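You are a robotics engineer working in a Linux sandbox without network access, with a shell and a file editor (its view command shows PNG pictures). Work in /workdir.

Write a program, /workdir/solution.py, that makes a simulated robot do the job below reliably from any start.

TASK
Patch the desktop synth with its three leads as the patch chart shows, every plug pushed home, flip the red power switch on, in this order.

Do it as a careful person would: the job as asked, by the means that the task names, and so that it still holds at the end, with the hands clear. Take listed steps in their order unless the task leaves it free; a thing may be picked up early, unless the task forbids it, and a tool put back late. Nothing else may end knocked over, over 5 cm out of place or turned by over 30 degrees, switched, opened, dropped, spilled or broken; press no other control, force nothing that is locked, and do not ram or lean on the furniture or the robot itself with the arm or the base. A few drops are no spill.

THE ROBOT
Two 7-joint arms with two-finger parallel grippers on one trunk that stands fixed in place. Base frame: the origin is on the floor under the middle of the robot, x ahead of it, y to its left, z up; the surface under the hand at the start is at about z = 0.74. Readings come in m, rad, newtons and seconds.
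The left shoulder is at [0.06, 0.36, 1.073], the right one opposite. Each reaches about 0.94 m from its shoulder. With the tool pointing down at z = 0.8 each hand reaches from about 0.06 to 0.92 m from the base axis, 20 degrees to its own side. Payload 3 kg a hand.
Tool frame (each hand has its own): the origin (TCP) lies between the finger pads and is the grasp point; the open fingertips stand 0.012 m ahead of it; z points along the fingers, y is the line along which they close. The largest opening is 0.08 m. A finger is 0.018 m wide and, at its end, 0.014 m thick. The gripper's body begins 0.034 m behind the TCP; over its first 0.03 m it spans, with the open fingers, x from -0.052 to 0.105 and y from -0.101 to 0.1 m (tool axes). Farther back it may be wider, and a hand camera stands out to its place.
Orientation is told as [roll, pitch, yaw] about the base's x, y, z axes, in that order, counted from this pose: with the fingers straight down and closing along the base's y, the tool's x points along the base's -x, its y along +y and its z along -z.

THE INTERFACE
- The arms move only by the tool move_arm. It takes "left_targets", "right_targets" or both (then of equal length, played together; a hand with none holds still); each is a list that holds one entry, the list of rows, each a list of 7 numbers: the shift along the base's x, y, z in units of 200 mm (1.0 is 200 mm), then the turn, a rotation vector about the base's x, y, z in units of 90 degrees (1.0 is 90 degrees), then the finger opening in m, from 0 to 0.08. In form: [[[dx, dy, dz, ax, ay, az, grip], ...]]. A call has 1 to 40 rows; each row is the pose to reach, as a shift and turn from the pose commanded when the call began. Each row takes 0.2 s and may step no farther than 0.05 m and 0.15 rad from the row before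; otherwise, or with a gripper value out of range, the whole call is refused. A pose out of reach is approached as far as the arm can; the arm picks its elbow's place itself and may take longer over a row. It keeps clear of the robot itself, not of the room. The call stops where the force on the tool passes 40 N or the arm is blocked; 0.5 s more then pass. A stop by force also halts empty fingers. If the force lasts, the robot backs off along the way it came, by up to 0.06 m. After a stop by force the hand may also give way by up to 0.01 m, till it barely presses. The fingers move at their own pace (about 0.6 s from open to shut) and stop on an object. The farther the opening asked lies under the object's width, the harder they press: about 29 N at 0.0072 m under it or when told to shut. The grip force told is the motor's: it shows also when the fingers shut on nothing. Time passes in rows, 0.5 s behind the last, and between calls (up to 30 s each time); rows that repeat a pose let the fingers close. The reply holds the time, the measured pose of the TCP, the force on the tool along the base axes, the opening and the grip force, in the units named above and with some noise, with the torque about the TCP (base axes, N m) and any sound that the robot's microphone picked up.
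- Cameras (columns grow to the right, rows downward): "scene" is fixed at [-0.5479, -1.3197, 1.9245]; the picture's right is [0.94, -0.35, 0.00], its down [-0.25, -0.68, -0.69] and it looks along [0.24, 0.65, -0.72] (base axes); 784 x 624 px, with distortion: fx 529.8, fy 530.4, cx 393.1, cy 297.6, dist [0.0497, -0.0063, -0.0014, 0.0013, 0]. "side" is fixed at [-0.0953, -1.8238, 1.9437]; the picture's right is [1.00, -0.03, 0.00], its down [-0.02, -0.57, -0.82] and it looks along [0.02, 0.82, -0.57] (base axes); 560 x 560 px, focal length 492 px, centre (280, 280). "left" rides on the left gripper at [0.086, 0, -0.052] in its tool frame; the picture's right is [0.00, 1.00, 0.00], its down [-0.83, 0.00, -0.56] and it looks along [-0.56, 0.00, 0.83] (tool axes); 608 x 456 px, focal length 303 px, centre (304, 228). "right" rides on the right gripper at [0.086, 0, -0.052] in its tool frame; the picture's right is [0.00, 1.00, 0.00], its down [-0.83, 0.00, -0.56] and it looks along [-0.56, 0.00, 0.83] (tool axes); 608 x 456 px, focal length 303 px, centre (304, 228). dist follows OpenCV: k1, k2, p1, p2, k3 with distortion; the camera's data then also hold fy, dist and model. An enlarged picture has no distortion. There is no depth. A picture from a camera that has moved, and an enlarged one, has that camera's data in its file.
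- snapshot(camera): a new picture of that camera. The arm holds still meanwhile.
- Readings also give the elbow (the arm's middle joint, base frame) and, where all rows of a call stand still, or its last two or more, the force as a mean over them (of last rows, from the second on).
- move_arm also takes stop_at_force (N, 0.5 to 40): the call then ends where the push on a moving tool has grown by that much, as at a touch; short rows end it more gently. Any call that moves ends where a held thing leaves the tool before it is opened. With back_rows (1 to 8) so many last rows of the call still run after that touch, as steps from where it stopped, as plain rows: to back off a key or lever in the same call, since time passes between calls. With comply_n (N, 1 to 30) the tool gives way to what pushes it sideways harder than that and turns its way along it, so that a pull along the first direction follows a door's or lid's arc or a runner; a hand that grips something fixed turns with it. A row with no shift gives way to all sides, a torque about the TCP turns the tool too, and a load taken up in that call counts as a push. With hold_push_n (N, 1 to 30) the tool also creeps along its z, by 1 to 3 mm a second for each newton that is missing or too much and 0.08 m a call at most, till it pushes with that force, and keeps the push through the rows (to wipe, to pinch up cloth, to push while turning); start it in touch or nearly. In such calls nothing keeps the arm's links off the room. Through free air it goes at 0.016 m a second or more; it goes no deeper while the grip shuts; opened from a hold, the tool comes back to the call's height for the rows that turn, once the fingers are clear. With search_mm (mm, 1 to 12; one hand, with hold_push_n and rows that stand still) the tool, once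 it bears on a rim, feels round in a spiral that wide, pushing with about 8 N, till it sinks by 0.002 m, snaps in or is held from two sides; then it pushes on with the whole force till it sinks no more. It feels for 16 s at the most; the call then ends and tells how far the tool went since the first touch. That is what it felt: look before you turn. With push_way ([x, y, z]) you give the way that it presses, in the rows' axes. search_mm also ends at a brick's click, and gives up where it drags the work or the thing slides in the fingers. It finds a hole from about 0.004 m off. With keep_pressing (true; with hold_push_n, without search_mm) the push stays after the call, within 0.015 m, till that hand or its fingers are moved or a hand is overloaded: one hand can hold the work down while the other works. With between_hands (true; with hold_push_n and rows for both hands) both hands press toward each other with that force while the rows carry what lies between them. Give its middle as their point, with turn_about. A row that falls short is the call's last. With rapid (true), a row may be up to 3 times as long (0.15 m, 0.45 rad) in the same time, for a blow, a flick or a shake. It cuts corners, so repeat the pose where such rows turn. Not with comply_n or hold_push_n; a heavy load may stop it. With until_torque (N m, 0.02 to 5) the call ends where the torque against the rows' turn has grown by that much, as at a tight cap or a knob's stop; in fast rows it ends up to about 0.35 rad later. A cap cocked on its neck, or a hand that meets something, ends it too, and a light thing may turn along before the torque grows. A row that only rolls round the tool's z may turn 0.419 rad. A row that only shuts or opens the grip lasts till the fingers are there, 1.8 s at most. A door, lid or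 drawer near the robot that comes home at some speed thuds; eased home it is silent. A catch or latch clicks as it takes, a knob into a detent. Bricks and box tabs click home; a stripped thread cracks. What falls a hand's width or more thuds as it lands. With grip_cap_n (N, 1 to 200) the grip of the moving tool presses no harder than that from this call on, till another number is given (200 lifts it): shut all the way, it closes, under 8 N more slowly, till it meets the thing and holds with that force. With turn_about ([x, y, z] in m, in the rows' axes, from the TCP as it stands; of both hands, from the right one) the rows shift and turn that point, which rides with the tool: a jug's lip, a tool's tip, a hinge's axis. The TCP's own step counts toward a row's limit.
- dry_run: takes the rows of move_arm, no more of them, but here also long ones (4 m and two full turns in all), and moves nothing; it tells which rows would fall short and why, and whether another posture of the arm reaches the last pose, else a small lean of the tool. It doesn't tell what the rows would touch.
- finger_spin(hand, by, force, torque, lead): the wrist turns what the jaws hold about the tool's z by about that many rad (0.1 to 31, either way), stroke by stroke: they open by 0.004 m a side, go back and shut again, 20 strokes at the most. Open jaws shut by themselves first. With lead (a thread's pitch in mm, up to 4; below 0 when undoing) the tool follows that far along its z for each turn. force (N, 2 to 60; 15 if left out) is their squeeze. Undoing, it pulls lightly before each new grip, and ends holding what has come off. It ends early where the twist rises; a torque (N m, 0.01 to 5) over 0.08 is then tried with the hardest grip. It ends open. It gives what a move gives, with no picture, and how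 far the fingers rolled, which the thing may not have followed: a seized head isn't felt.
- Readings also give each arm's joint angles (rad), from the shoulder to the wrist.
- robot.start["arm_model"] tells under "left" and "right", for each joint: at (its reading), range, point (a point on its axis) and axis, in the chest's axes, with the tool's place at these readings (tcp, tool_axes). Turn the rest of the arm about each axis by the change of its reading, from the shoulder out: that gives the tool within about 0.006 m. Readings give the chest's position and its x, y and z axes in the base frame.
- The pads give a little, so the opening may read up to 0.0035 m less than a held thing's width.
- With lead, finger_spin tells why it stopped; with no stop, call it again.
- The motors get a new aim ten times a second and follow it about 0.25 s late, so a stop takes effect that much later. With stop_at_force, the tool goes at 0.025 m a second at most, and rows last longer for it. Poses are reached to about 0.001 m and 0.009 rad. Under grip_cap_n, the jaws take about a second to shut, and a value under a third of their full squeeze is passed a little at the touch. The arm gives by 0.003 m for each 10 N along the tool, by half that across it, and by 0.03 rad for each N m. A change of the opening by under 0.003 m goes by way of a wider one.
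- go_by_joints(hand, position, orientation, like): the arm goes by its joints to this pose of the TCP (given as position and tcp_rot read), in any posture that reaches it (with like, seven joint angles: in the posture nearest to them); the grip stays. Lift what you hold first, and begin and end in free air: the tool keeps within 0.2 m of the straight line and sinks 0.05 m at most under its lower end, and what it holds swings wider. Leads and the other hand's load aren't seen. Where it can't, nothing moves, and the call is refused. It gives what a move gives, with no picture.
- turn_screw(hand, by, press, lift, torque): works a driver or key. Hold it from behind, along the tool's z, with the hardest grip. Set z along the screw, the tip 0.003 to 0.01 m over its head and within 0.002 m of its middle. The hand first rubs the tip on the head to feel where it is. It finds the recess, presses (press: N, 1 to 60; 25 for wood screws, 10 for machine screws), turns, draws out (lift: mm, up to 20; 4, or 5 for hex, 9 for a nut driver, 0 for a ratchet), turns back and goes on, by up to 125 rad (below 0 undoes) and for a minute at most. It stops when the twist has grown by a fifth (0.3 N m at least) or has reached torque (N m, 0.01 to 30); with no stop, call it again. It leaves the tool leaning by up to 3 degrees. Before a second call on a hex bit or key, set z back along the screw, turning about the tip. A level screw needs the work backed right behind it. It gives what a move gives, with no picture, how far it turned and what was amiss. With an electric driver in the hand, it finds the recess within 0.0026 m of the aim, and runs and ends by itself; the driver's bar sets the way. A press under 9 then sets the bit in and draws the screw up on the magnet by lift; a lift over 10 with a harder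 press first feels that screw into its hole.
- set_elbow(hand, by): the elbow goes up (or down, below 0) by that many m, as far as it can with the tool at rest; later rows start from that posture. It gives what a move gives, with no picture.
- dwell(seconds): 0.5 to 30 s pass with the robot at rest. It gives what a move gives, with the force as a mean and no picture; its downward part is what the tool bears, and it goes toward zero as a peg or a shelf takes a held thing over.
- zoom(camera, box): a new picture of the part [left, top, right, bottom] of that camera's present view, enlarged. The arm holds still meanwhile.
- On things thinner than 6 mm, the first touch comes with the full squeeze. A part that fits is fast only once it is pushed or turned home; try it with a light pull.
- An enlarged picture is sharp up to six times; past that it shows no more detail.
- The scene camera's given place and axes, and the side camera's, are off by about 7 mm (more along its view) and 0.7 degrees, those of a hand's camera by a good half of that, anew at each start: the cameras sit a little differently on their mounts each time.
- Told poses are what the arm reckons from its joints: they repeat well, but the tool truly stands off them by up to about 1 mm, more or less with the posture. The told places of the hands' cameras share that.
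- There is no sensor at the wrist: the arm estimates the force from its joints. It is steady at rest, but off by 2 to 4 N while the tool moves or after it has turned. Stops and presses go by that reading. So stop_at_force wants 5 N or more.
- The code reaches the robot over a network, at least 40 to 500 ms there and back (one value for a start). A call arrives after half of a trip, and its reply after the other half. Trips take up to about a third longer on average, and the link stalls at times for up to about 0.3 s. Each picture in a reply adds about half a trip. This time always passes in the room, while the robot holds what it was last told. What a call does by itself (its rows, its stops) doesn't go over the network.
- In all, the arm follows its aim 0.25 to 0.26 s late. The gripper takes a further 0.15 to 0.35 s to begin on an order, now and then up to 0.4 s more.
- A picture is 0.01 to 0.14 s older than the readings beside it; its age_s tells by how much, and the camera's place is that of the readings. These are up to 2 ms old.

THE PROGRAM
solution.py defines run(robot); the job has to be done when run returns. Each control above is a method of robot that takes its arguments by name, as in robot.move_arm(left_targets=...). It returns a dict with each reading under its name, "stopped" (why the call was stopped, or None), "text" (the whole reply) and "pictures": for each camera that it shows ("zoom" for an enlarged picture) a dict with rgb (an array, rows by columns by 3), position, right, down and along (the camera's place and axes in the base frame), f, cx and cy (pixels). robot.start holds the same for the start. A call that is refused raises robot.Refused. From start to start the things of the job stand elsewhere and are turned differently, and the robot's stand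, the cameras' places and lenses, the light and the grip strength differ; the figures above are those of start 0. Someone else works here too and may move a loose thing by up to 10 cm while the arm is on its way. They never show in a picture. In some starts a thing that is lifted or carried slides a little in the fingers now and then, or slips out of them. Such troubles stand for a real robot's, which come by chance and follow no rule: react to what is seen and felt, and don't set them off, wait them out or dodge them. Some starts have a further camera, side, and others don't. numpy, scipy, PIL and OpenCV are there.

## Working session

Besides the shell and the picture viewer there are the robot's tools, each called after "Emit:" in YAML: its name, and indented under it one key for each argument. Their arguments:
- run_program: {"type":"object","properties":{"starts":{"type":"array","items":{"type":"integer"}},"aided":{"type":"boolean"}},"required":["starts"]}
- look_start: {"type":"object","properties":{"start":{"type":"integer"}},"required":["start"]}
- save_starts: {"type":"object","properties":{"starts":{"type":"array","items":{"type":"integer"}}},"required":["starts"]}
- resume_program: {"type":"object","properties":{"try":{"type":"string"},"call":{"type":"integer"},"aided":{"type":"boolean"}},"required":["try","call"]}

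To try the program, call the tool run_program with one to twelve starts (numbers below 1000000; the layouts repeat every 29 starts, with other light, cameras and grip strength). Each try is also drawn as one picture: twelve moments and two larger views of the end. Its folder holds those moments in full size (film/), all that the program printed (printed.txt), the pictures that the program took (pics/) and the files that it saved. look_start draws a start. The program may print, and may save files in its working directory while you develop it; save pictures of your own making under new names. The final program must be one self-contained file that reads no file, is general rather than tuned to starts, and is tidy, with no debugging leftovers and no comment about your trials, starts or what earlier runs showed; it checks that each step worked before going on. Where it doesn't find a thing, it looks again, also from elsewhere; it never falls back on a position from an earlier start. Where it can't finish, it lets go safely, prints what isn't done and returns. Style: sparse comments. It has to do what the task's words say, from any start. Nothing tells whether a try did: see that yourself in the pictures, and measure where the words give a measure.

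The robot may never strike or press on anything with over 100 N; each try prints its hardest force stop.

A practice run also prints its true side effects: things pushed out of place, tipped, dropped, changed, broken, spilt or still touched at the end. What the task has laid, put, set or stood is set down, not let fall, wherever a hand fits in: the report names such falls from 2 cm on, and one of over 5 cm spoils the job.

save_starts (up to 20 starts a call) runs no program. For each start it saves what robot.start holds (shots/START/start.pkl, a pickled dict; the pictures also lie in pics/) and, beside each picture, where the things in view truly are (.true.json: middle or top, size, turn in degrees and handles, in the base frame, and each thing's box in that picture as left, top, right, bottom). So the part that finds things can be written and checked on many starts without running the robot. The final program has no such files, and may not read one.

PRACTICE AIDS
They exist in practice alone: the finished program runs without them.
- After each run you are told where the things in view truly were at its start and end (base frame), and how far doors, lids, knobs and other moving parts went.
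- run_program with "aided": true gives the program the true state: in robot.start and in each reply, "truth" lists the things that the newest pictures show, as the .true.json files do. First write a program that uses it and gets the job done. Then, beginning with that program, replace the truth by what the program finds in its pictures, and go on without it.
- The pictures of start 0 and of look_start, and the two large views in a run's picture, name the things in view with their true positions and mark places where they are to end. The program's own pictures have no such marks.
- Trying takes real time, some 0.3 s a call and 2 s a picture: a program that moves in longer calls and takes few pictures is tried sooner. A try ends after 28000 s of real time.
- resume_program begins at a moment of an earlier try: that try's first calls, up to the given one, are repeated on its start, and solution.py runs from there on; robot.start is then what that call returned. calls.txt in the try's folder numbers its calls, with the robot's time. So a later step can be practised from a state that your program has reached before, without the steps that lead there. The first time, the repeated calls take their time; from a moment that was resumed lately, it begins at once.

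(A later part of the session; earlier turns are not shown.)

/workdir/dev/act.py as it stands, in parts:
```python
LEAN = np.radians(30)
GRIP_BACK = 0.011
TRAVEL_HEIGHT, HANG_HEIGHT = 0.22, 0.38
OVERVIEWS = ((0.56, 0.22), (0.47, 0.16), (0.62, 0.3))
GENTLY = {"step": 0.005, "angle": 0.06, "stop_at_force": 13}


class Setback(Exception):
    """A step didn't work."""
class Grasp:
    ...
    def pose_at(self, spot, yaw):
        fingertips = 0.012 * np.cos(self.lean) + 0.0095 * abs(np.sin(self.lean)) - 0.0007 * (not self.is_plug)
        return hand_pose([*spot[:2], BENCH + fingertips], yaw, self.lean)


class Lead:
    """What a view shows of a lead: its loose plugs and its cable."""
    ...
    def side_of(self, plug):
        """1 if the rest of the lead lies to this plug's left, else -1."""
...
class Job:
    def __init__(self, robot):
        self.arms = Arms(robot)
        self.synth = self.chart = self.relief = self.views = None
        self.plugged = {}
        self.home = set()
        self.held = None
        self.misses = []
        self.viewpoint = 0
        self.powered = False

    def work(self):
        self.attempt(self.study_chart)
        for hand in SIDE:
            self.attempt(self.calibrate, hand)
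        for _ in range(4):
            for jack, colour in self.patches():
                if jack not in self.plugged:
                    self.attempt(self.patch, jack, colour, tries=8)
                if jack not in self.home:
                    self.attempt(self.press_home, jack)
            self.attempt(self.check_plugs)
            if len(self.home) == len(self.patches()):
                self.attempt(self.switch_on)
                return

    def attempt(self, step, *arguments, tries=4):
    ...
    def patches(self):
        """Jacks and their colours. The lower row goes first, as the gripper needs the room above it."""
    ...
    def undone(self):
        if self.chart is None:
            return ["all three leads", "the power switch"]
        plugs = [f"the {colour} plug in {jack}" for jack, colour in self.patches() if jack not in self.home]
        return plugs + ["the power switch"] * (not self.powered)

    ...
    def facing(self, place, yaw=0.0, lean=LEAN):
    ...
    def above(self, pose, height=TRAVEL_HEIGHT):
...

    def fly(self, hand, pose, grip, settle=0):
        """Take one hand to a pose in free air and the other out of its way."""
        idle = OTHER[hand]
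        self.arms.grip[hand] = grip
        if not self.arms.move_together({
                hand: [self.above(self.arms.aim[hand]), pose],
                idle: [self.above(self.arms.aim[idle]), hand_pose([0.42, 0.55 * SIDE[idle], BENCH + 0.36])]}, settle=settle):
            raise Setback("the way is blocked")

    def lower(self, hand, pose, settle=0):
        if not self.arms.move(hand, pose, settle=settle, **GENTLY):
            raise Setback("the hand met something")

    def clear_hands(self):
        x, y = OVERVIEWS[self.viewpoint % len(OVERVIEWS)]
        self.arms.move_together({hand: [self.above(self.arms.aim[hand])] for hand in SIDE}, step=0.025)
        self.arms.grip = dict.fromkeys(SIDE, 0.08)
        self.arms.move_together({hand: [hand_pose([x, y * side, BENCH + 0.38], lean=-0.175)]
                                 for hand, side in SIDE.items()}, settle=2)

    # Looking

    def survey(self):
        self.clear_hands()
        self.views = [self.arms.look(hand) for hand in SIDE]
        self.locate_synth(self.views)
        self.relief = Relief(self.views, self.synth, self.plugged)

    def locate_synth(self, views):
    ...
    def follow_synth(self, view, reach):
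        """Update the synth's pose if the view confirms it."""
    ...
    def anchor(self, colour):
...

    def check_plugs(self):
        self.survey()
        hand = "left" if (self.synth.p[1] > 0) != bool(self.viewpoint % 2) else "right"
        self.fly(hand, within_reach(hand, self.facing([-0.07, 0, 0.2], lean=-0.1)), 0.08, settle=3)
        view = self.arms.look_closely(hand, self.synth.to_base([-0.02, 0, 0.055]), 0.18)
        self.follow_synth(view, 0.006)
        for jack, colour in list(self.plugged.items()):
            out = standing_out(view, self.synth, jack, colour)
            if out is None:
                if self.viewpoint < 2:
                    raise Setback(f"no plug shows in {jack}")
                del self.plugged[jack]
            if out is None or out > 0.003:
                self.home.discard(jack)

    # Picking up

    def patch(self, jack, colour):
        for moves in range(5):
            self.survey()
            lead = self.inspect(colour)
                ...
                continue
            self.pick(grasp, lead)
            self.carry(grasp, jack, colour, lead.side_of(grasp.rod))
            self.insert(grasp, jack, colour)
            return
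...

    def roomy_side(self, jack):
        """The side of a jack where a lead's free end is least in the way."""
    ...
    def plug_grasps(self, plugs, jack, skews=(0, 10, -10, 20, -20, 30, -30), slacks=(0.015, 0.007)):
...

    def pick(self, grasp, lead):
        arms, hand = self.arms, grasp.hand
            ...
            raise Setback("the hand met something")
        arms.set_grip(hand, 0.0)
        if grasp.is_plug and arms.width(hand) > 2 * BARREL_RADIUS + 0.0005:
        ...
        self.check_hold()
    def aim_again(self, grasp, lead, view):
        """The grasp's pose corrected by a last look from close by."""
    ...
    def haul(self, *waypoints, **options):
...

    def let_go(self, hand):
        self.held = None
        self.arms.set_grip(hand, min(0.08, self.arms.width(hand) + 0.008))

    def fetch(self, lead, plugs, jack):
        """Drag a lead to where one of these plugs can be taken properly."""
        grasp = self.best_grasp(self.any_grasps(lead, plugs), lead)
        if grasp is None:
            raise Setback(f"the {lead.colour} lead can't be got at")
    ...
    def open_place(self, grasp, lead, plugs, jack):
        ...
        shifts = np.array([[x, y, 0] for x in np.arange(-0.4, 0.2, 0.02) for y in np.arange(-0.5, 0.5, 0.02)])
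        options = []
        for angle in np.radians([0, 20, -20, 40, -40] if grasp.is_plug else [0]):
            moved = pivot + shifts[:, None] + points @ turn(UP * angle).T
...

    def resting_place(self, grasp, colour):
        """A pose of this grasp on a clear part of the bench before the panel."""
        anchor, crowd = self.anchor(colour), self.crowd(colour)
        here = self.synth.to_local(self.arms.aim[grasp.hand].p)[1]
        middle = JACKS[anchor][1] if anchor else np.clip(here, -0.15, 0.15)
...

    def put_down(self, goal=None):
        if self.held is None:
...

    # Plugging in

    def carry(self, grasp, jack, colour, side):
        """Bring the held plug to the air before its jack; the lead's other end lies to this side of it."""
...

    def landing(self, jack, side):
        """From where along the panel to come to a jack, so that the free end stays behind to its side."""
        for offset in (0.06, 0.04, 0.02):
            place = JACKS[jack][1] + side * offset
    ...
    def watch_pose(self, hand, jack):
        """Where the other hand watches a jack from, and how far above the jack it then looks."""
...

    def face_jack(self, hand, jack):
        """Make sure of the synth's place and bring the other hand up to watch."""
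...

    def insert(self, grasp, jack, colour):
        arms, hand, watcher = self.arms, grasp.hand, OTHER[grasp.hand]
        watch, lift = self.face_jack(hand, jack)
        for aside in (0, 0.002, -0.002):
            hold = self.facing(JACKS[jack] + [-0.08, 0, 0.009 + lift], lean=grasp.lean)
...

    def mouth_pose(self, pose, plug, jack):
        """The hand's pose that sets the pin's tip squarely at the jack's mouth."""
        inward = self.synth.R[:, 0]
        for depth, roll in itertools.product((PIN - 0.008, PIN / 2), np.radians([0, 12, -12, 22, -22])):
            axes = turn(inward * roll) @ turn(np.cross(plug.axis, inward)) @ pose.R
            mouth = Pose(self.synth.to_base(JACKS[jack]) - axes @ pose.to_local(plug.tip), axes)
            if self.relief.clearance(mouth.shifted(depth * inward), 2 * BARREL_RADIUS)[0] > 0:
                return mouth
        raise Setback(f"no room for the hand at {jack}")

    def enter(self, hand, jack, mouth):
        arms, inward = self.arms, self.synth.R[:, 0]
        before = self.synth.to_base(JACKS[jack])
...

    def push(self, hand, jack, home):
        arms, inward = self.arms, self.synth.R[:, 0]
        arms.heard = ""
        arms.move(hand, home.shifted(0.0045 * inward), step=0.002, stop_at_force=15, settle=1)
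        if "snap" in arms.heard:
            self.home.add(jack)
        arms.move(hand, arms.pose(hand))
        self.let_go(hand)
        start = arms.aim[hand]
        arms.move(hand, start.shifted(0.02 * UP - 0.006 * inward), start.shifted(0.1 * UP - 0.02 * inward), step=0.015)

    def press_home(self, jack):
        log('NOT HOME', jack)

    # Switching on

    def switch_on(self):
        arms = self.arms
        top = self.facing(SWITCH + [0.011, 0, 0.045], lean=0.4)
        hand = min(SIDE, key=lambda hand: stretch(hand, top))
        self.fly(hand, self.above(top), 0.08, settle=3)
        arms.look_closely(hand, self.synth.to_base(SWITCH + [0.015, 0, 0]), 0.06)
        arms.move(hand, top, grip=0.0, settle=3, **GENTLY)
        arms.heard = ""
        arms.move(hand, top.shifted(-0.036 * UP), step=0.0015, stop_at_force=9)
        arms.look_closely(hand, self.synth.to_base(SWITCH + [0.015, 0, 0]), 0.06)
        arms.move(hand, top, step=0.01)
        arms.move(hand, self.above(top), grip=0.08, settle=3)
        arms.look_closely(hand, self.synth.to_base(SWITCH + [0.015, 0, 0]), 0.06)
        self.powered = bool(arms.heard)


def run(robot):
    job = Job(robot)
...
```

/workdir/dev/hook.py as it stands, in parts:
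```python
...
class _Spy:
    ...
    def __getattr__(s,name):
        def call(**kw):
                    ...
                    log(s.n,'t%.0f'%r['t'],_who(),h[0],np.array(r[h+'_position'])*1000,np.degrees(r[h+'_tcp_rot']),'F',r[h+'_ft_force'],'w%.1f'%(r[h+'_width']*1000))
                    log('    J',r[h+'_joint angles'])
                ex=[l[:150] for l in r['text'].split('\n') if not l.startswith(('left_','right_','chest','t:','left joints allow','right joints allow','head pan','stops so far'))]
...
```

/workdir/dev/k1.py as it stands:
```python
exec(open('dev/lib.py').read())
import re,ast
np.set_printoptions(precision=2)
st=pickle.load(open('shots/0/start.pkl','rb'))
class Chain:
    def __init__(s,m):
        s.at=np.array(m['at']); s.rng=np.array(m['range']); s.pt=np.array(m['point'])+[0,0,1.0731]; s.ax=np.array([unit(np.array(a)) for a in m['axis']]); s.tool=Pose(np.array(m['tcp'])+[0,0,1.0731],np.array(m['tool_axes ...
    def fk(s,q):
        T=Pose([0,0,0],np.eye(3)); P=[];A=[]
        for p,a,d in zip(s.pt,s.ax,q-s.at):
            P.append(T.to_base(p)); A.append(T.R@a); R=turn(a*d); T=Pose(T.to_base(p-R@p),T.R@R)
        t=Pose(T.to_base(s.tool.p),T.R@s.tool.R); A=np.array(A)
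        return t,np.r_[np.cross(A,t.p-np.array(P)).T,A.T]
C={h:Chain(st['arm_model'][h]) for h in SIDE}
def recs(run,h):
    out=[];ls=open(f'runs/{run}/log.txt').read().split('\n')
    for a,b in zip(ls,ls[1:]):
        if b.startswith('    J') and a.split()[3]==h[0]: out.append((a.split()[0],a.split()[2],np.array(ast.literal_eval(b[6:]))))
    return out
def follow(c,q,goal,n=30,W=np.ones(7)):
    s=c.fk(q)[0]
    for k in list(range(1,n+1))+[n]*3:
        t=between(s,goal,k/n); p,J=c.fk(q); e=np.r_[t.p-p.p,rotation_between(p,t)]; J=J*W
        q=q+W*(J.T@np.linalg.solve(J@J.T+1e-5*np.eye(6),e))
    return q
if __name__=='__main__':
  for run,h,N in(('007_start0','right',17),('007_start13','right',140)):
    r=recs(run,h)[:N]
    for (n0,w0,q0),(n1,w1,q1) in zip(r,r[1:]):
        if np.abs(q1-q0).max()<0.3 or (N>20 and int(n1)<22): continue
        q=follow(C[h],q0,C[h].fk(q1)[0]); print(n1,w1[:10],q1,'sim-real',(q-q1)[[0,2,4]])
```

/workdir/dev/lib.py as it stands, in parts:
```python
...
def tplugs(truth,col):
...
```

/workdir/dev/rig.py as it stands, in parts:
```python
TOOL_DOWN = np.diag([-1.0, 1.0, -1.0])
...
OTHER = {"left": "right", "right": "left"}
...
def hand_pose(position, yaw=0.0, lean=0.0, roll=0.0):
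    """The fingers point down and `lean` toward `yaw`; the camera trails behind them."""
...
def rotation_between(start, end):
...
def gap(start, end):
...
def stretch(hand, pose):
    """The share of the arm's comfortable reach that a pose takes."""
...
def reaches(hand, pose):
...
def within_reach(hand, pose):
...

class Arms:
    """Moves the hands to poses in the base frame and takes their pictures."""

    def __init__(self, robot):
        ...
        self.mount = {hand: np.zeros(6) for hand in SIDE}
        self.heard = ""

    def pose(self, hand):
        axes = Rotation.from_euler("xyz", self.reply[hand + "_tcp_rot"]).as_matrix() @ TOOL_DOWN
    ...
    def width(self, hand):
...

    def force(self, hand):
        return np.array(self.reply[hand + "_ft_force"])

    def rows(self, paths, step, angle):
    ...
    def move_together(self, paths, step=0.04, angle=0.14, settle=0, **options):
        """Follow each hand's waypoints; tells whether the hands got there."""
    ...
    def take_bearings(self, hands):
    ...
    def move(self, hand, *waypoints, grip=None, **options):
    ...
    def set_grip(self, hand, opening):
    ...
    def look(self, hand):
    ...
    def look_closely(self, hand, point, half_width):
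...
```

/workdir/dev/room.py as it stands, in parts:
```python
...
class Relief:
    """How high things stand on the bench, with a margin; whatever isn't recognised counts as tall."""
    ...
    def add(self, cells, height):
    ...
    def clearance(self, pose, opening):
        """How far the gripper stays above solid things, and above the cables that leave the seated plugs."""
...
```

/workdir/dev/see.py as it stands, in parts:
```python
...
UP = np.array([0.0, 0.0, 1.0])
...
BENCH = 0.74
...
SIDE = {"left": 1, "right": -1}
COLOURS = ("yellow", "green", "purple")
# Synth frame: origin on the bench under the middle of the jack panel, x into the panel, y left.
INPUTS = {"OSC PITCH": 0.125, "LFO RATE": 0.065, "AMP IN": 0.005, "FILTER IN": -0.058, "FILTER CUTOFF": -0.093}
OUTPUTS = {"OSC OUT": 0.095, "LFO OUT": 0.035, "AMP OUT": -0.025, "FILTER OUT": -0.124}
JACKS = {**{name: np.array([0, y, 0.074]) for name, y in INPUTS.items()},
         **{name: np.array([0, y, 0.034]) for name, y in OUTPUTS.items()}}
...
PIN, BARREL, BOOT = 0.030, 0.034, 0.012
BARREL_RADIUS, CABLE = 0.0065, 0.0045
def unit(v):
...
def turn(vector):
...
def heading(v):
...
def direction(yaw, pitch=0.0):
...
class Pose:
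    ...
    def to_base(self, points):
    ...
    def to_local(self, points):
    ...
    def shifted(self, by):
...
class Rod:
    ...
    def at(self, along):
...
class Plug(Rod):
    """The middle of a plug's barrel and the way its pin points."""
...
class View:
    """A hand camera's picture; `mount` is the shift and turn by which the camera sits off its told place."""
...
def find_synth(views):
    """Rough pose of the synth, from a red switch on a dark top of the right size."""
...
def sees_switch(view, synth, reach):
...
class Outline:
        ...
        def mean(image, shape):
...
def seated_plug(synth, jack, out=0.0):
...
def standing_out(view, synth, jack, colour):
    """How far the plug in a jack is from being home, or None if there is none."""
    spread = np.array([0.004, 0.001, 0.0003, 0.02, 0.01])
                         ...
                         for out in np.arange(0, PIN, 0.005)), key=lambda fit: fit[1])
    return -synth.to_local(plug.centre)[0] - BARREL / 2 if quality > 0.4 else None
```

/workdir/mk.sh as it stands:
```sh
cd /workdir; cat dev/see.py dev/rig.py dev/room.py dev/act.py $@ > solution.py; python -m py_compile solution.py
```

View /workdir/v/a.png

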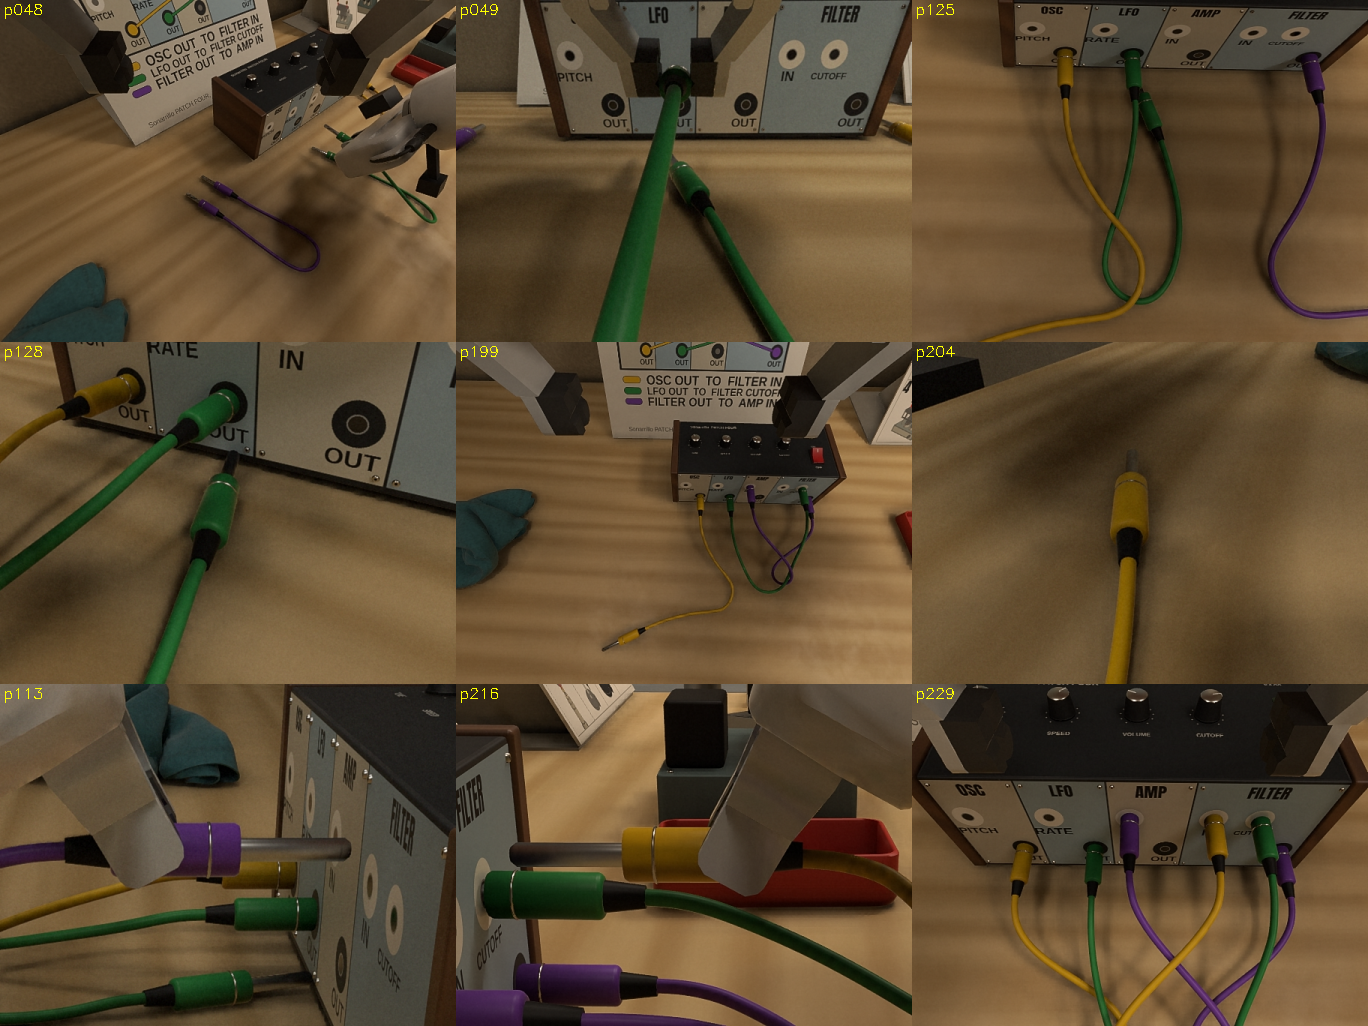

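```bash
cd /workdir && python - <<'E'
import pickle
st=pickle.load(open('shots/0/start.pkl','rb')); print(list(st))
s=open('dev/rig.py').read()
s=s.replace('''class Arms:''','''class Chain:
    """An arm's kinematics, to foresee the postures that a path leads it through."""

    def __init__(self, model, chest):
        self.rest, self.range = np.array(model["at"]), np.array(model["range"])
        self.points, self.axes = np.add(model["point"], chest), [unit(np.array(axis)) for axis in model["axis"]]
        self.tool = Pose(np.add(model["tcp"], chest), np.transpose(model["tool_axes"]))

    def state(self, joints):
        """The tool's pose and the Jacobian."""
        link, points, axes = Pose(np.zeros(3), np.eye(3)), [], []
        for point, axis, rotation in zip(self.points, self.axes, turn(self.axes * (joints - self.rest)[:, None])):
            points.append(link.to_base(point))
            axes.append(link.R @ axis)
            link = Pose(link.to_base(point - rotation @ point), link.R @ rotation)
        tool = Pose(link.to_base(self.tool.p), link.R @ self.tool.R)
        return tool, np.hstack([np.cross(axes, tool.p - points), axes]).T

    def toward(self, joints, target):
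        tool, jacobian = self.state(joints)
        error = np.r_[target.p - tool.p, rotation_between(tool, target)]
        return joints + jacobian.T @ np.linalg.solve(jacobian @ jacobian.T + 1e-5 * np.eye(6), error)

    def margins(self, joints):
        return np.minimum(joints - self.range[:, 0], self.range[:, 1] - joints)

    def strain(self, joints, path):
        """How near a path takes the arm to its joints' ends, a flipped wrist or a low elbow; over 2 is bad."""
        strains = []
        for target in path:
            joints = self.toward(joints, target)
            strains.append(10 * np.maximum(0, 0.22 - self.margins(joints)).sum() + 0.5 * abs(joints[2])
                           + 0.3 * abs(joints[4]) + max(0, abs(joints[4]) - 1.0))
        return (max(strains) + np.mean(strains)) / 2

    def swing(self, joints, way):
        """The postures that follow as the elbow swings one way while the tool stays."""
        tool, postures = self.state(joints)[0], []
        drift = way * np.array([1, 0, -1, 0, 0.5, 0, 0])
        for _ in range(24):
            idle = np.linalg.svd(self.state(joints)[1])[2][-1]
            drift = idle * np.sign(idle @ drift)
            margin = self.margins(joints).min()
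            joints = self.toward(self.toward(joints + 0.15 * drift, tool), tool)
            if self.margins(joints).min() < min(0.1, margin):
                break
            postures.append(joints)
        return postures[1::2]


class Arms:''')
s=s.replace('''        self.heard = ""

''','''        self.chain = {hand: Chain(robot.start["arm_model"][hand], robot.start["chest position"]) for hand in SIDE}
        self.heard = ""

''',1)
s=s.replace('''    def force(self, hand):
        return np.array(self.reply[hand + "_ft_force"])
''','''    def prepare(self, hand, waypoints, gain=0.15):
        """In free air, swing the elbow to where it suits the path ahead."""
        chain, joints = self.chain[hand], np.array(self.reply[hand + "_joint angles"])
        path = [row[hand] for row in self.rows({hand: waypoints}, 0.03, 0.1)]
        best, least = [], chain.strain(joints, path) - gain
        for postures in (chain.swing(joints, way) for way in (1, -1) if least > 0.25):
            for count, posture in enumerate(postures, 1):
                strain = chain.strain(posture, path)
                if strain < least:
                    best, least = postures[:count], strain
        pose = self.aim[hand]
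        for posture in best[::-3][::-1]:
            self.go_by_joints(hand, pose, posture)

    def go_by_joints(self, hand, pose, posture):
        orientation = Rotation.from_matrix(pose.R @ TOOL_DOWN).as_euler("xyz")
        try:
            self.reply = self.robot.go_by_joints(hand=hand, position=pose.p.tolist(), orientation=orientation.tolist(),
                                                 like=posture.tolist())
        except self.robot.Refused:
            return
        self.take_bearings([hand])
''')
open('dev/rig.py','w').write(s)

s=open('dev/act.py').read()
def rep(a,b,new):
    global s
    i=s.index(a); j=s.index(b,i+1); s=s[:i]+new+s[j:]
def sub(a,b):
    global s
    assert a in s,a
    s=s.replace(a,b)
rep('    def fly(','    def lower(','''    def fly(self, hand, pose, grip, then=(), settle=0):
        """Take one hand to a pose in free air, ready for the waypoints to follow, and the other out of its way."""
        arms, idle = self.arms, OTHER[hand]
        path = [self.above(arms.aim[hand]), pose]
        aside = [self.above(arms.aim[idle]), hand_pose([0.42, 0.55 * SIDE[idle], BENCH + 0.36])]
        arms.prepare(hand, [*path, *then])
        arms.grip[hand] = grip
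        if not arms.move_together({hand: path, idle: aside}, settle=settle):
            raise Setback("the way is blocked")

''')
rep('    def clear_hands(','    # Looking','''    def lookout(self, hand):
        x, y = OVERVIEWS[self.viewpoint % len(OVERVIEWS)]
        if len(self.plugged) >= len(COLOURS):
            x = np.clip(x + self.synth.p[0] - 0.77, 0.36, 0.62)
        return hand_pose([x, y * SIDE[hand], BENCH + 0.38], lean=-0.175)

    def clear_hands(self):
        arms = self.arms
        low = {hand: [self.above(pose)] for hand, pose in arms.aim.items() if pose.p[2] < BENCH + TRAVEL_HEIGHT - 0.01}
        if low:
            arms.move_together(low, step=0.025)
        arms.grip = dict.fromkeys(SIDE, 0.08)
        for hand in SIDE:
            arms.prepare(hand, [self.lookout(hand)], gain=0.8)
        if not arms.move_together({hand: [self.lookout(hand)] for hand in SIDE}, settle=2):
            for hand in sorted(SIDE, key=lambda hand: arms.aim[hand].p[1] * SIDE[hand]):
                arms.go_by_joints(hand, self.lookout(hand), arms.chain[hand].rest)

''')
rep('    def check_plugs(','    # Picking up','''    def check_plugs(self):
        """Measure from above which plugs are home; a doubtful one is looked at by both hands."""
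        readings = {jack: [] for jack in self.plugged}
        for hand in sorted(SIDE, key=lambda hand: -SIDE[hand] * self.synth.p[1]):
            self.survey()
            self.fly(hand, within_reach(hand, self.facing([-0.07, 0.03 * SIDE[hand], 0.2], lean=-0.1)), 0.08, settle=3)
            view = self.arms.look_closely(hand, self.synth.to_base([-0.02, 0, 0.055]), 0.18)
            self.follow_synth(view, 0.006)
            for jack, colour in self.plugged.items():
                readings[jack].append(standing_out(view, self.synth, jack, colour))
                self.gaps[jack] = min(readings[jack])
            if all(map(self.is_home, self.plugged)):
                break
        self.plugged = {jack: colour for jack, colour in self.plugged.items() if self.gaps[jack] < PIN}

    def is_home(self, jack):
        return jack in self.plugged and self.gaps[jack] < (0.0015 if jack in self.snapped else 0.0007)

''')
sub("        self.home = set()\n","        self.gaps = {}\n        self.snapped = set()\n")
sub('''                if jack not in self.home:
                    self.attempt(self.press_home, jack)''','''                if not self.is_home(jack):
                    self.attempt(self.press_home, jack)''')
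sub("if len(self.home) == len(self.patches()):","if all(self.is_home(jack) for jack, _ in self.patches()):")
sub("if jack not in self.home]","if not self.is_home(jack)]")
sub('''            self.pick(grasp, lead)
            self.carry(grasp, jack, colour, lead.side_of(grasp.rod))
''','''            legs = self.route(grasp, jack, lead)
            home = self.facing(JACKS[jack] + [-0.025, 0, 0.008], lean=grasp.lean)
            self.pick(grasp, lead, [pose for waypoints, _ in legs for pose in waypoints] + [home])
            if self.arms.width(grasp.hand) > 2 * BARREL_RADIUS + 0.0012:
                raise Setback("the plug sits askew in the fingers")
            for waypoints, options in legs:
                self.haul(*waypoints, **options)
''')
rep('    def pick(','        arms.set_grip(hand, 0.0)','''    def pick(self, grasp, lead, then):
        arms, hand = self.arms, grasp.hand
        self.misses.append(grasp)
        self.fly(hand, self.above(grasp.pose, 0.19), grasp.opening, [grasp.pose, *then])
        self.lower(hand, grasp.pose.shifted(UP * 0.075), settle=2)
        pose = self.aim_again(grasp, lead, arms.look_closely(hand, grasp.rod.centre, 0.09))
        if arms.move(hand, pose.shifted(UP * 0.04), pose.shifted(UP * 0.004), **GENTLY):
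            arms.move(hand, pose, **CREEP)
        if arms.pose(hand).p[2] > pose.p[2] + 0.005:
            self.let_go(hand)
            raise Setback("the hand met something")
''')
sub('''"stop_at_force": 13}
''','''"stop_at_force": 13}
CREEP = {"step": 0.0015, "stop_at_force": 8}
''')
sub("- 0.0007 * (not self.is_plug)","+ (0.0007 if self.is_plug else -0.0003)")
rep('    def let_go(','    def fetch(','''    def let_go(self, hand):
        """Open and rise a little; the fingers then part wide, as a springy cable can wedge between them."""
        self.held = None
        self.arms.set_grip(hand, max(0.028, self.arms.grip[hand]))
        self.arms.move(hand, self.arms.aim[hand].shifted(UP * 0.014), step=0.005)
        self.arms.set_grip(hand, max(0.05, self.arms.grip[hand]))

''')
sub('''        self.pick(grasp, lead)
        self.put_down(goal)''','''        goal = goal or self.resting_place(grasp, lead.colour, grasp.pose)
        self.pick(grasp, lead, self.way_to(goal, grasp.pose) + [goal])
        self.put_down(goal)''')
sub('''        options = []
        for angle in''','''        for other in lead.plugs:
            if other is not plug and np.linalg.norm(other.centre - plug.centre) < 0.036:
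                shifts = shifts[shifts @ np.cross(plug.axis, UP) * lead.side_of(plug) > 0.035]
        options = []
        for angle in''')
sub("def resting_place(self, grasp, colour):","def resting_place(self, grasp, colour, start):")
sub("here = self.synth.to_local(self.arms.aim[grasp.hand].p)[1]","here = self.synth.to_local(start.p)[1]")
rep('    def put_down(','    # Plugging in','''    def way_to(self, goal, start):
        """Just above the bench: first back from the synth, then across."""
        start, inward = self.above(start, 0.05), self.synth.R[:, 0]
        return [start, start.shifted(inward * min(0, (goal.p - start.p) @ inward)), self.above(goal, start.p[2] - BENCH)]

    def put_down(self, goal=None):
        if self.held is None:
            return
        arms, hand = self.arms, self.held[0].hand
        goal = goal or self.resting_place(*self.held, arms.aim[hand])
        arms.move(hand, *self.way_to(goal, arms.aim[hand]), **GENTLY)
        arms.move(hand, arms.aim[hand].shifted(UP * (goal.p[2] + 0.002 - arms.aim[hand].p[2])), **GENTLY)
        self.let_go(hand)

''')
rep('    def carry(','    def landing(','''    def route(self, grasp, jack, lead):
        """The legs of the way from the bench to the air before a jack, each with its pace."""
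        hand, start, goal = grasp.hand, grasp.pose, JACKS[jack][1]
        x, y, _ = self.synth.to_local(start.p)
        inward = self.synth.R[:, 0]
        arrival = [self.facing([-0.1, goal, 0.15])]
        if self.anchor(lead.colour):
            back = start.shifted(inward * np.clip(-0.09 - x, -0.04, 0))
            return [([back.shifted(UP * 0.02), self.above(back, 0.14)], {"step": 0.012}), (arrival, {"settle": 2})]
        lifted = self.above(start, 0.055)
        back = lifted.shifted(inward * min(-0.01, -0.13 - x))
        landing = self.landing(jack, lead.side_of(grasp.rod))
        crossing = any(min(y, landing) < JACKS[other][1] < max(y, landing) for other in self.plugged)
        # Over other leads the free end has to hang clear.
        height = HANG_HEIGHT if crossing else 0.16
        over = [within_reach(hand, self.facing([-0.14, across, height])) for across in (y, landing)]
        down = [within_reach(hand, self.facing([-0.11, landing, min(height, 0.25)]))]
        return [([lifted, back], GENTLY), (over, {"settle": 3 * crossing}), (down + arrival, {"step": 0.012, "settle": 2})]

''')
sub("for offset in (0.06, 0.04, 0.02):","for offset in (0.06, 0.04, 0.02) if self.plugged else (0.09,):")
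rep('    def face_jack(','    def insert(','''    def confirm_synth(self, hand):
        arms, watcher, before = self.arms, OTHER[hand], self.synth
        view = arms.look(hand)
        if sees_switch(view, self.synth, 0.012) and self.follow_synth(view, 0.012):
            return
        side = SIDE[watcher]
        arms.move(watcher, within_reach(watcher, self.facing([-0.1, 0.36 * side, 0.36], -0.8 * side, 0.1)), grip=0.08, settle=2)
        self.locate_synth([arms.look(watcher)])
        self.relief = Relief(self.views, self.synth, self.plugged)
        if np.dot(gap(before, self.synth), [1, 0.15]) > 0.012:
            raise Setback("the synth has moved")

''')
sub('''        watch, lift = self.face_jack(hand, jack)
''','''        self.confirm_synth(hand)
        watch, lift = self.watch_pose(hand, jack)
        arms.prepare(watcher, [self.above(watch), watch], gain=0.3)
        arms.move(watcher, self.above(watch), grip=0.08)
''')
rep('    def mouth_pose(','    def enter(','''    def mouth_pose(self, pose, plug, jack):
        """The hand's pose that sets the pin's tip squarely at the jack's mouth."""
        inward = self.synth.R[:, 0]
        relief = Relief(self.views, self.synth, set(self.plugged) - {jack})
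        for depth, roll in itertools.product((PIN - 0.008, PIN / 2), np.radians([0, 12, -12, 22, -22])):
            axes = turn(inward * roll) @ turn(np.cross(plug.axis, inward)) @ pose.R
            mouth = Pose(self.synth.to_base(JACKS[jack]) - axes @ pose.to_local(plug.tip), axes)
            if relief.clearance(mouth.shifted(depth * inward), 2 * BARREL_RADIUS)[0] > 0:
                return mouth
        raise Setback(f"no room for the hand at {jack}")

''')
rep('    def push(','    # Switching on','''    def push(self, hand, jack, home):
        """Push a little farther each time, as the arm gives, till the plug snaps in; then leave it."""
        arms, inward = self.arms, self.synth.R[:, 0]
        arms.heard, self.gaps[jack] = "", PIN / 2
        for beyond in (0.0045, 0.007, 0.0095):
            arms.move(hand, home.shifted(beyond * inward), step=0.002, stop_at_force=16, settle=1)
            if "snap" in arms.heard:
                self.snapped.add(jack)
                self.gaps[jack] = 0
                break
        arms.move(hand, arms.pose(hand))
        self.held = None
        arms.set_grip(hand, 0.021)
        start = arms.aim[hand]
        arms.move(hand, start.shifted(0.02 * UP - 0.006 * inward), start.shifted(0.1 * UP - 0.02 * inward), step=0.015)

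    def press_home(self, jack):
        """Take hold of a plug that stands out of its jack and push it in."""
        self.check_plugs()
        if jack not in self.plugged or self.is_home(jack):
            return
        plug, inward = seated_plug(self.synth, jack, self.gaps[jack]), self.synth.R[:, 0]
        mouth = self.mouth_pose(hand_pose(plug.at(-GRIP_BACK) + 0.007 * UP, heading(inward), LEAN), plug, jack)
        hold = mouth.shifted((PIN - self.gaps[jack]) * inward)
        hand = min(SIDE, key=lambda hand: stretch(hand, hold))
        self.clear_hands()
        self.fly(hand, self.above(hold.shifted(-0.02 * inward), 0.17), 0.021, [hold])
        self.lower(hand, hold.shifted(0.025 * UP), settle=2)
        self.lower(hand, hold)
        self.arms.set_grip(hand, 0.0)
        self.push(hand, jack, mouth.shifted(PIN * inward))

''')
sub('''        self.fly(hand, self.above(top), 0.08, settle=3)''','''        self.clear_hands()
        self.fly(hand, self.above(top), 0.08, [top], settle=3)''')
open('dev/act.py','w').write(s)
s=open('dev/see.py').read()
sub("if quality > 0.4 else None\n","if quality > 0.4 else np.inf\n"); sub("from being home, or None if there is none.","from being home; infinite if there is none.")
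open('dev/see.py','w').write(s)
E
cat > dev/k2.py <<'E'
exec(open('dev/lib.py').read())
import json
# kinematic dry test of routes over the saved layouts
class FR:
    Refused=Exception
    def __init__(s,st): s.start=st
def sim(ch,q,path):
    Q=[]
    for t in path: q=ch.toward(ch.toward(q,t),t); Q.append(q)
    return np.array(Q)
for n in range(15):
    st=pickle.load(open(f'shots/{n}/start.pkl','rb')); J=Job(FR(st)); A=J.arms
    th=[t for f in glob.glob(f'shots/{n}/pics/*.true.json') for t in json.load(open(f))['things']]
    J.views=[View(st['pictures'][h],h,np.zeros(6)) for h in SIDE]; J.synth=find_synth(J.views); J.relief=Relief(J.views,J.synth,{})
    J.chart=dict(yellow=('OSC OUT','FILTER IN'),green=('LFO OUT','FILTER CUTOFF'),purple=('FILTER OUT','AMP IN'))
    out=[]; t0=time.time()
    for jack,c in J.patches():
        S=J.synth
        if jack in OUTPUTS: p=tplugs(th,c)[0]
        else:
            x,y,a={'green':(-.06,-.05,-30),'purple':(-.2,-.26,-95),'yellow':(-.24,.21,115)}[c]; p=Plug(S.to_base([x,y,.0065]),S.R@direction(np.radians(a)))
        gs=[g for g in J.plug_grasps([p],jack) if reaches(g.hand,g.pose)]
        if gs:
            g=min(gs,key=lambda g:g.cost); lead=Lead.__new__(Lead); lead.colour=c; lead.side_of=lambda p:J.roomy_side(jack); h=g.hand; ch=A.chain[h]
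            A.aim[h]=ch.state(ch.rest)[0]; q=sim(ch,ch.rest,[r[h] for r in A.rows({h:[J.lookout(h)]},.03,.1)])[-1]; A.aim[h]=J.lookout(h)
            W=[J.above(g.pose,.19),g.pose]+[w for ws,_ in J.route(g,jack,lead) for w in ws]+[J.facing(JACKS[jack]+[-.025,0,.008])]
            A.reply={h+'_joint angles':q}; got=[q]; A.go_by_joints=lambda h,p,qq:got.append(qq); A.prepare(h,W)
            path=[r[h] for r in A.rows({h:W},.01,.04)]; Q=sim(ch,got[-1],path); m=np.array([ch.margins(x) for x in Q]).min(0)
            out.append('%s%s %.1f>%.1f m%d:%.2f q5 %.1f'%(c[0],h[0].upper(),min(9,ch.strain(q,path)),ch.strain(got[-1],path),m.argmin()+1,m.min(),abs(Q[:,4]).max()))
        else: out.append(c[0]+' none')
        J.plugged[jack]=c
    print(n,' | '.join(out),'%.0fs'%(time.time()-t0))
E
python dev/k2.py
```

```text
['stopped', 'text', 't', 'left_position', 'left_tcp_rot', 'left_ft_force', 'left_torque', 'left_width', 'left_grasp_force', 'left_joint angles', 'left_elbow', 'right_position', 'right_tcp_rot', 'right_ft_force', 'right_torque', 'right_width', 'right_grasp_force', 'right_joint angles', 'right_elbow', 'chest position', 'chest axes', 'pictures', 'arm_model']
0 gR 0.6>0.6 m6:0.43 q5 1.0 | yR 6.7>6.7 m1:-0.55 q5 1.4 | pL 3.0>9.6 m6:0.06 q5 1.1 | gR 1.8>0.4 m7:0.27 q5 0.8 | pL 0.5>0.5 m6:0.54 q5 0.7 | yR 0.5>0.5 m6:0.57 q5 0.7 2s
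1 gR 0.6>0.6 m6:0.50 q5 1.2 | yR 0.8>0.4 m6:0.27 q5 0.8 | pR 0.3>0.3 m7:0.31 q5 0.8 | gR 0.6>0.3 m7:0.28 q5 0.9 | pL 0.3>0.3 m2:0.48 q5 0.3 | yR 0.4>0.4 m6:0.57 q5 0.7 1s
2 gR 4.7>0.8 m6:0.32 q5 1.2 | yR 0.4>0.2 m6:0.21 q5 0.9 | p none | gR 0.8>0.4 m7:0.23 q5 1.0 | pL 0.3>0.3 m2:0.41 q5 0.2 | yR 0.5>0.5 m6:0.55 q5 0.8 1s
3 gR 0.6>0.6 m2:0.44 q5 1.1 | yR 0.6>0.3 m6:0.21 q5 0.7 | pL 0.5>0.5 m6:0.44 q5 0.8 | gR 0.8>0.3 m7:0.31 q5 0.7 | pL 0.4>0.4 m6:0.59 q5 0.6 | yR 0.4>0.4 m2:0.62 q5 0.5 2s
4 gR 0.6>0.6 m6:0.51 q5 0.9 | yR 0.9>0.5 m6:0.24 q5 0.8 | pL 1.0>1.0 m6:0.19 q5 0.5 | gR 1.6>0.4 m7:0.31 q5 0.8 | pL 0.4>0.4 m6:0.58 q5 0.6 | yR 0.5>0.5 m6:0.57 q5 0.7 2s
5 gR 6.4>1.1 m6:0.45 q5 1.8 | yR 2.9>0.7 m6:0.40 q5 1.1 | pL 0.5>0.5 m6:0.16 q5 0.9 | gL 0.2>0.2 m6:0.46 q5 0.2 | pL 0.4>0.4 m6:0.62 q5 0.6 | yR 0.5>0.5 m6:0.58 q5 0.6 2s
6 gR 0.6>0.6 m2:0.41 q5 1.0 | yR 0.8>0.8 m6:0.28 q5 1.1 | pL 0.7>0.3 m6:0.30 q5 1.0 | gL 0.2>0.2 m6:0.44 q5 0.2 | pL 0.4>0.4 m6:0.59 q5 0.8 | yR 0.4>0.4 m2:0.54 q5 0.4 2s
7 gR 0.5>0.5 m2:0.59 q5 0.6 | yR 0.4>0.4 m7:0.54 q5 0.8 | pL 9.0>1.1 m6:0.19 q5 0.9 | gR 0.3>0.3 m7:0.30 q5 0.9 | pL 0.4>0.4 m2:0.59 q5 0.3 | yR 0.4>0.4 m6:0.63 q5 0.6 1s
8 gR 0.6>0.6 m6:0.49 q5 0.9 | yR 0.6>0.6 m6:0.28 q5 1.2 | pL 0.9>0.9 m6:0.14 q5 0.7 | gR 1.0>0.4 m7:0.32 q5 0.8 | pL 0.4>0.4 m2:0.60 q5 0.3 | yR 0.5>0.5 m6:0.56 q5 0.8 2s
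9 gR 0.8>0.8 m6:0.40 q5 1.4 | yR 1.1>1.1 m6:0.16 q5 1.2 | pL 0.4>0.4 m6:0.25 q5 0.9 | gL 0.2>0.2 m6:0.43 q5 0.2 | pL 0.4>0.4 m6:0.59 q5 0.6 | yR 0.5>0.5 m6:0.57 q5 0.7 2s
10 gR 0.4>0.4 m2:0.59 q5 0.4 | yR 0.4>0.4 m6:0.49 q5 1.0 | pL 0.3>0.3 m6:0.25 q5 0.6 | gR 0.3>0.3 m7:0.34 q5 0.9 | pL 0.3>0.3 m2:0.50 q5 0.2 | yR 0.4>0.4 m6:0.64 q5 0.5 1s
11 gR 0.5>0.5 m6:0.32 q5 0.6 | yR 7.3>1.0 m6:0.19 q5 0.8 | pR 1.2>0.5 m6:0.43 q5 1.1 | gR 2.9>0.5 m7:0.21 q5 0.9 | pL 0.4>0.4 m6:0.57 q5 0.6 | yR 0.6>0.6 m6:0.50 q5 0.9 2s
12 gR 0.5>0.5 m2:0.41 q5 0.5 | yL 0.2>0.2 m2:0.35 q5 0.6 | pL 0.4>0.4 m6:0.33 q5 1.1 | gR 0.3>0.3 m7:0.21 q5 0.9 | pL 0.4>0.4 m6:0.62 q5 0.6 | yR 0.4>0.4 m2:0.47 q5 0.4 1s
13 gR 0.5>0.5 m2:0.49 q5 0.6 | yR 0.4>0.4 m7:0.41 q5 0.9 | pL 0.9>0.6 m6:0.17 q5 0.6 | gR 0.5>0.3 m7:0.26 q5 0.8 | pL 0.5>0.5 m6:0.53 q5 0.7 | yR 0.4>0.4 m2:0.60 q5 0.6 2s
14 gR 0.6>0.6 m6:0.49 q5 1.1 | yR 2.5>0.6 m6:0.42 q5 0.8 | pR 0.4>0.4 m7:0.60 q5 1.0 | gR 1.1>0.4 m7:0.26 q5 0.8 | pL 0.4>0.4 m6:0.63 q5 0.5 | yR 0.5>0.5 m6:0.58 q5 0.7 1s
```

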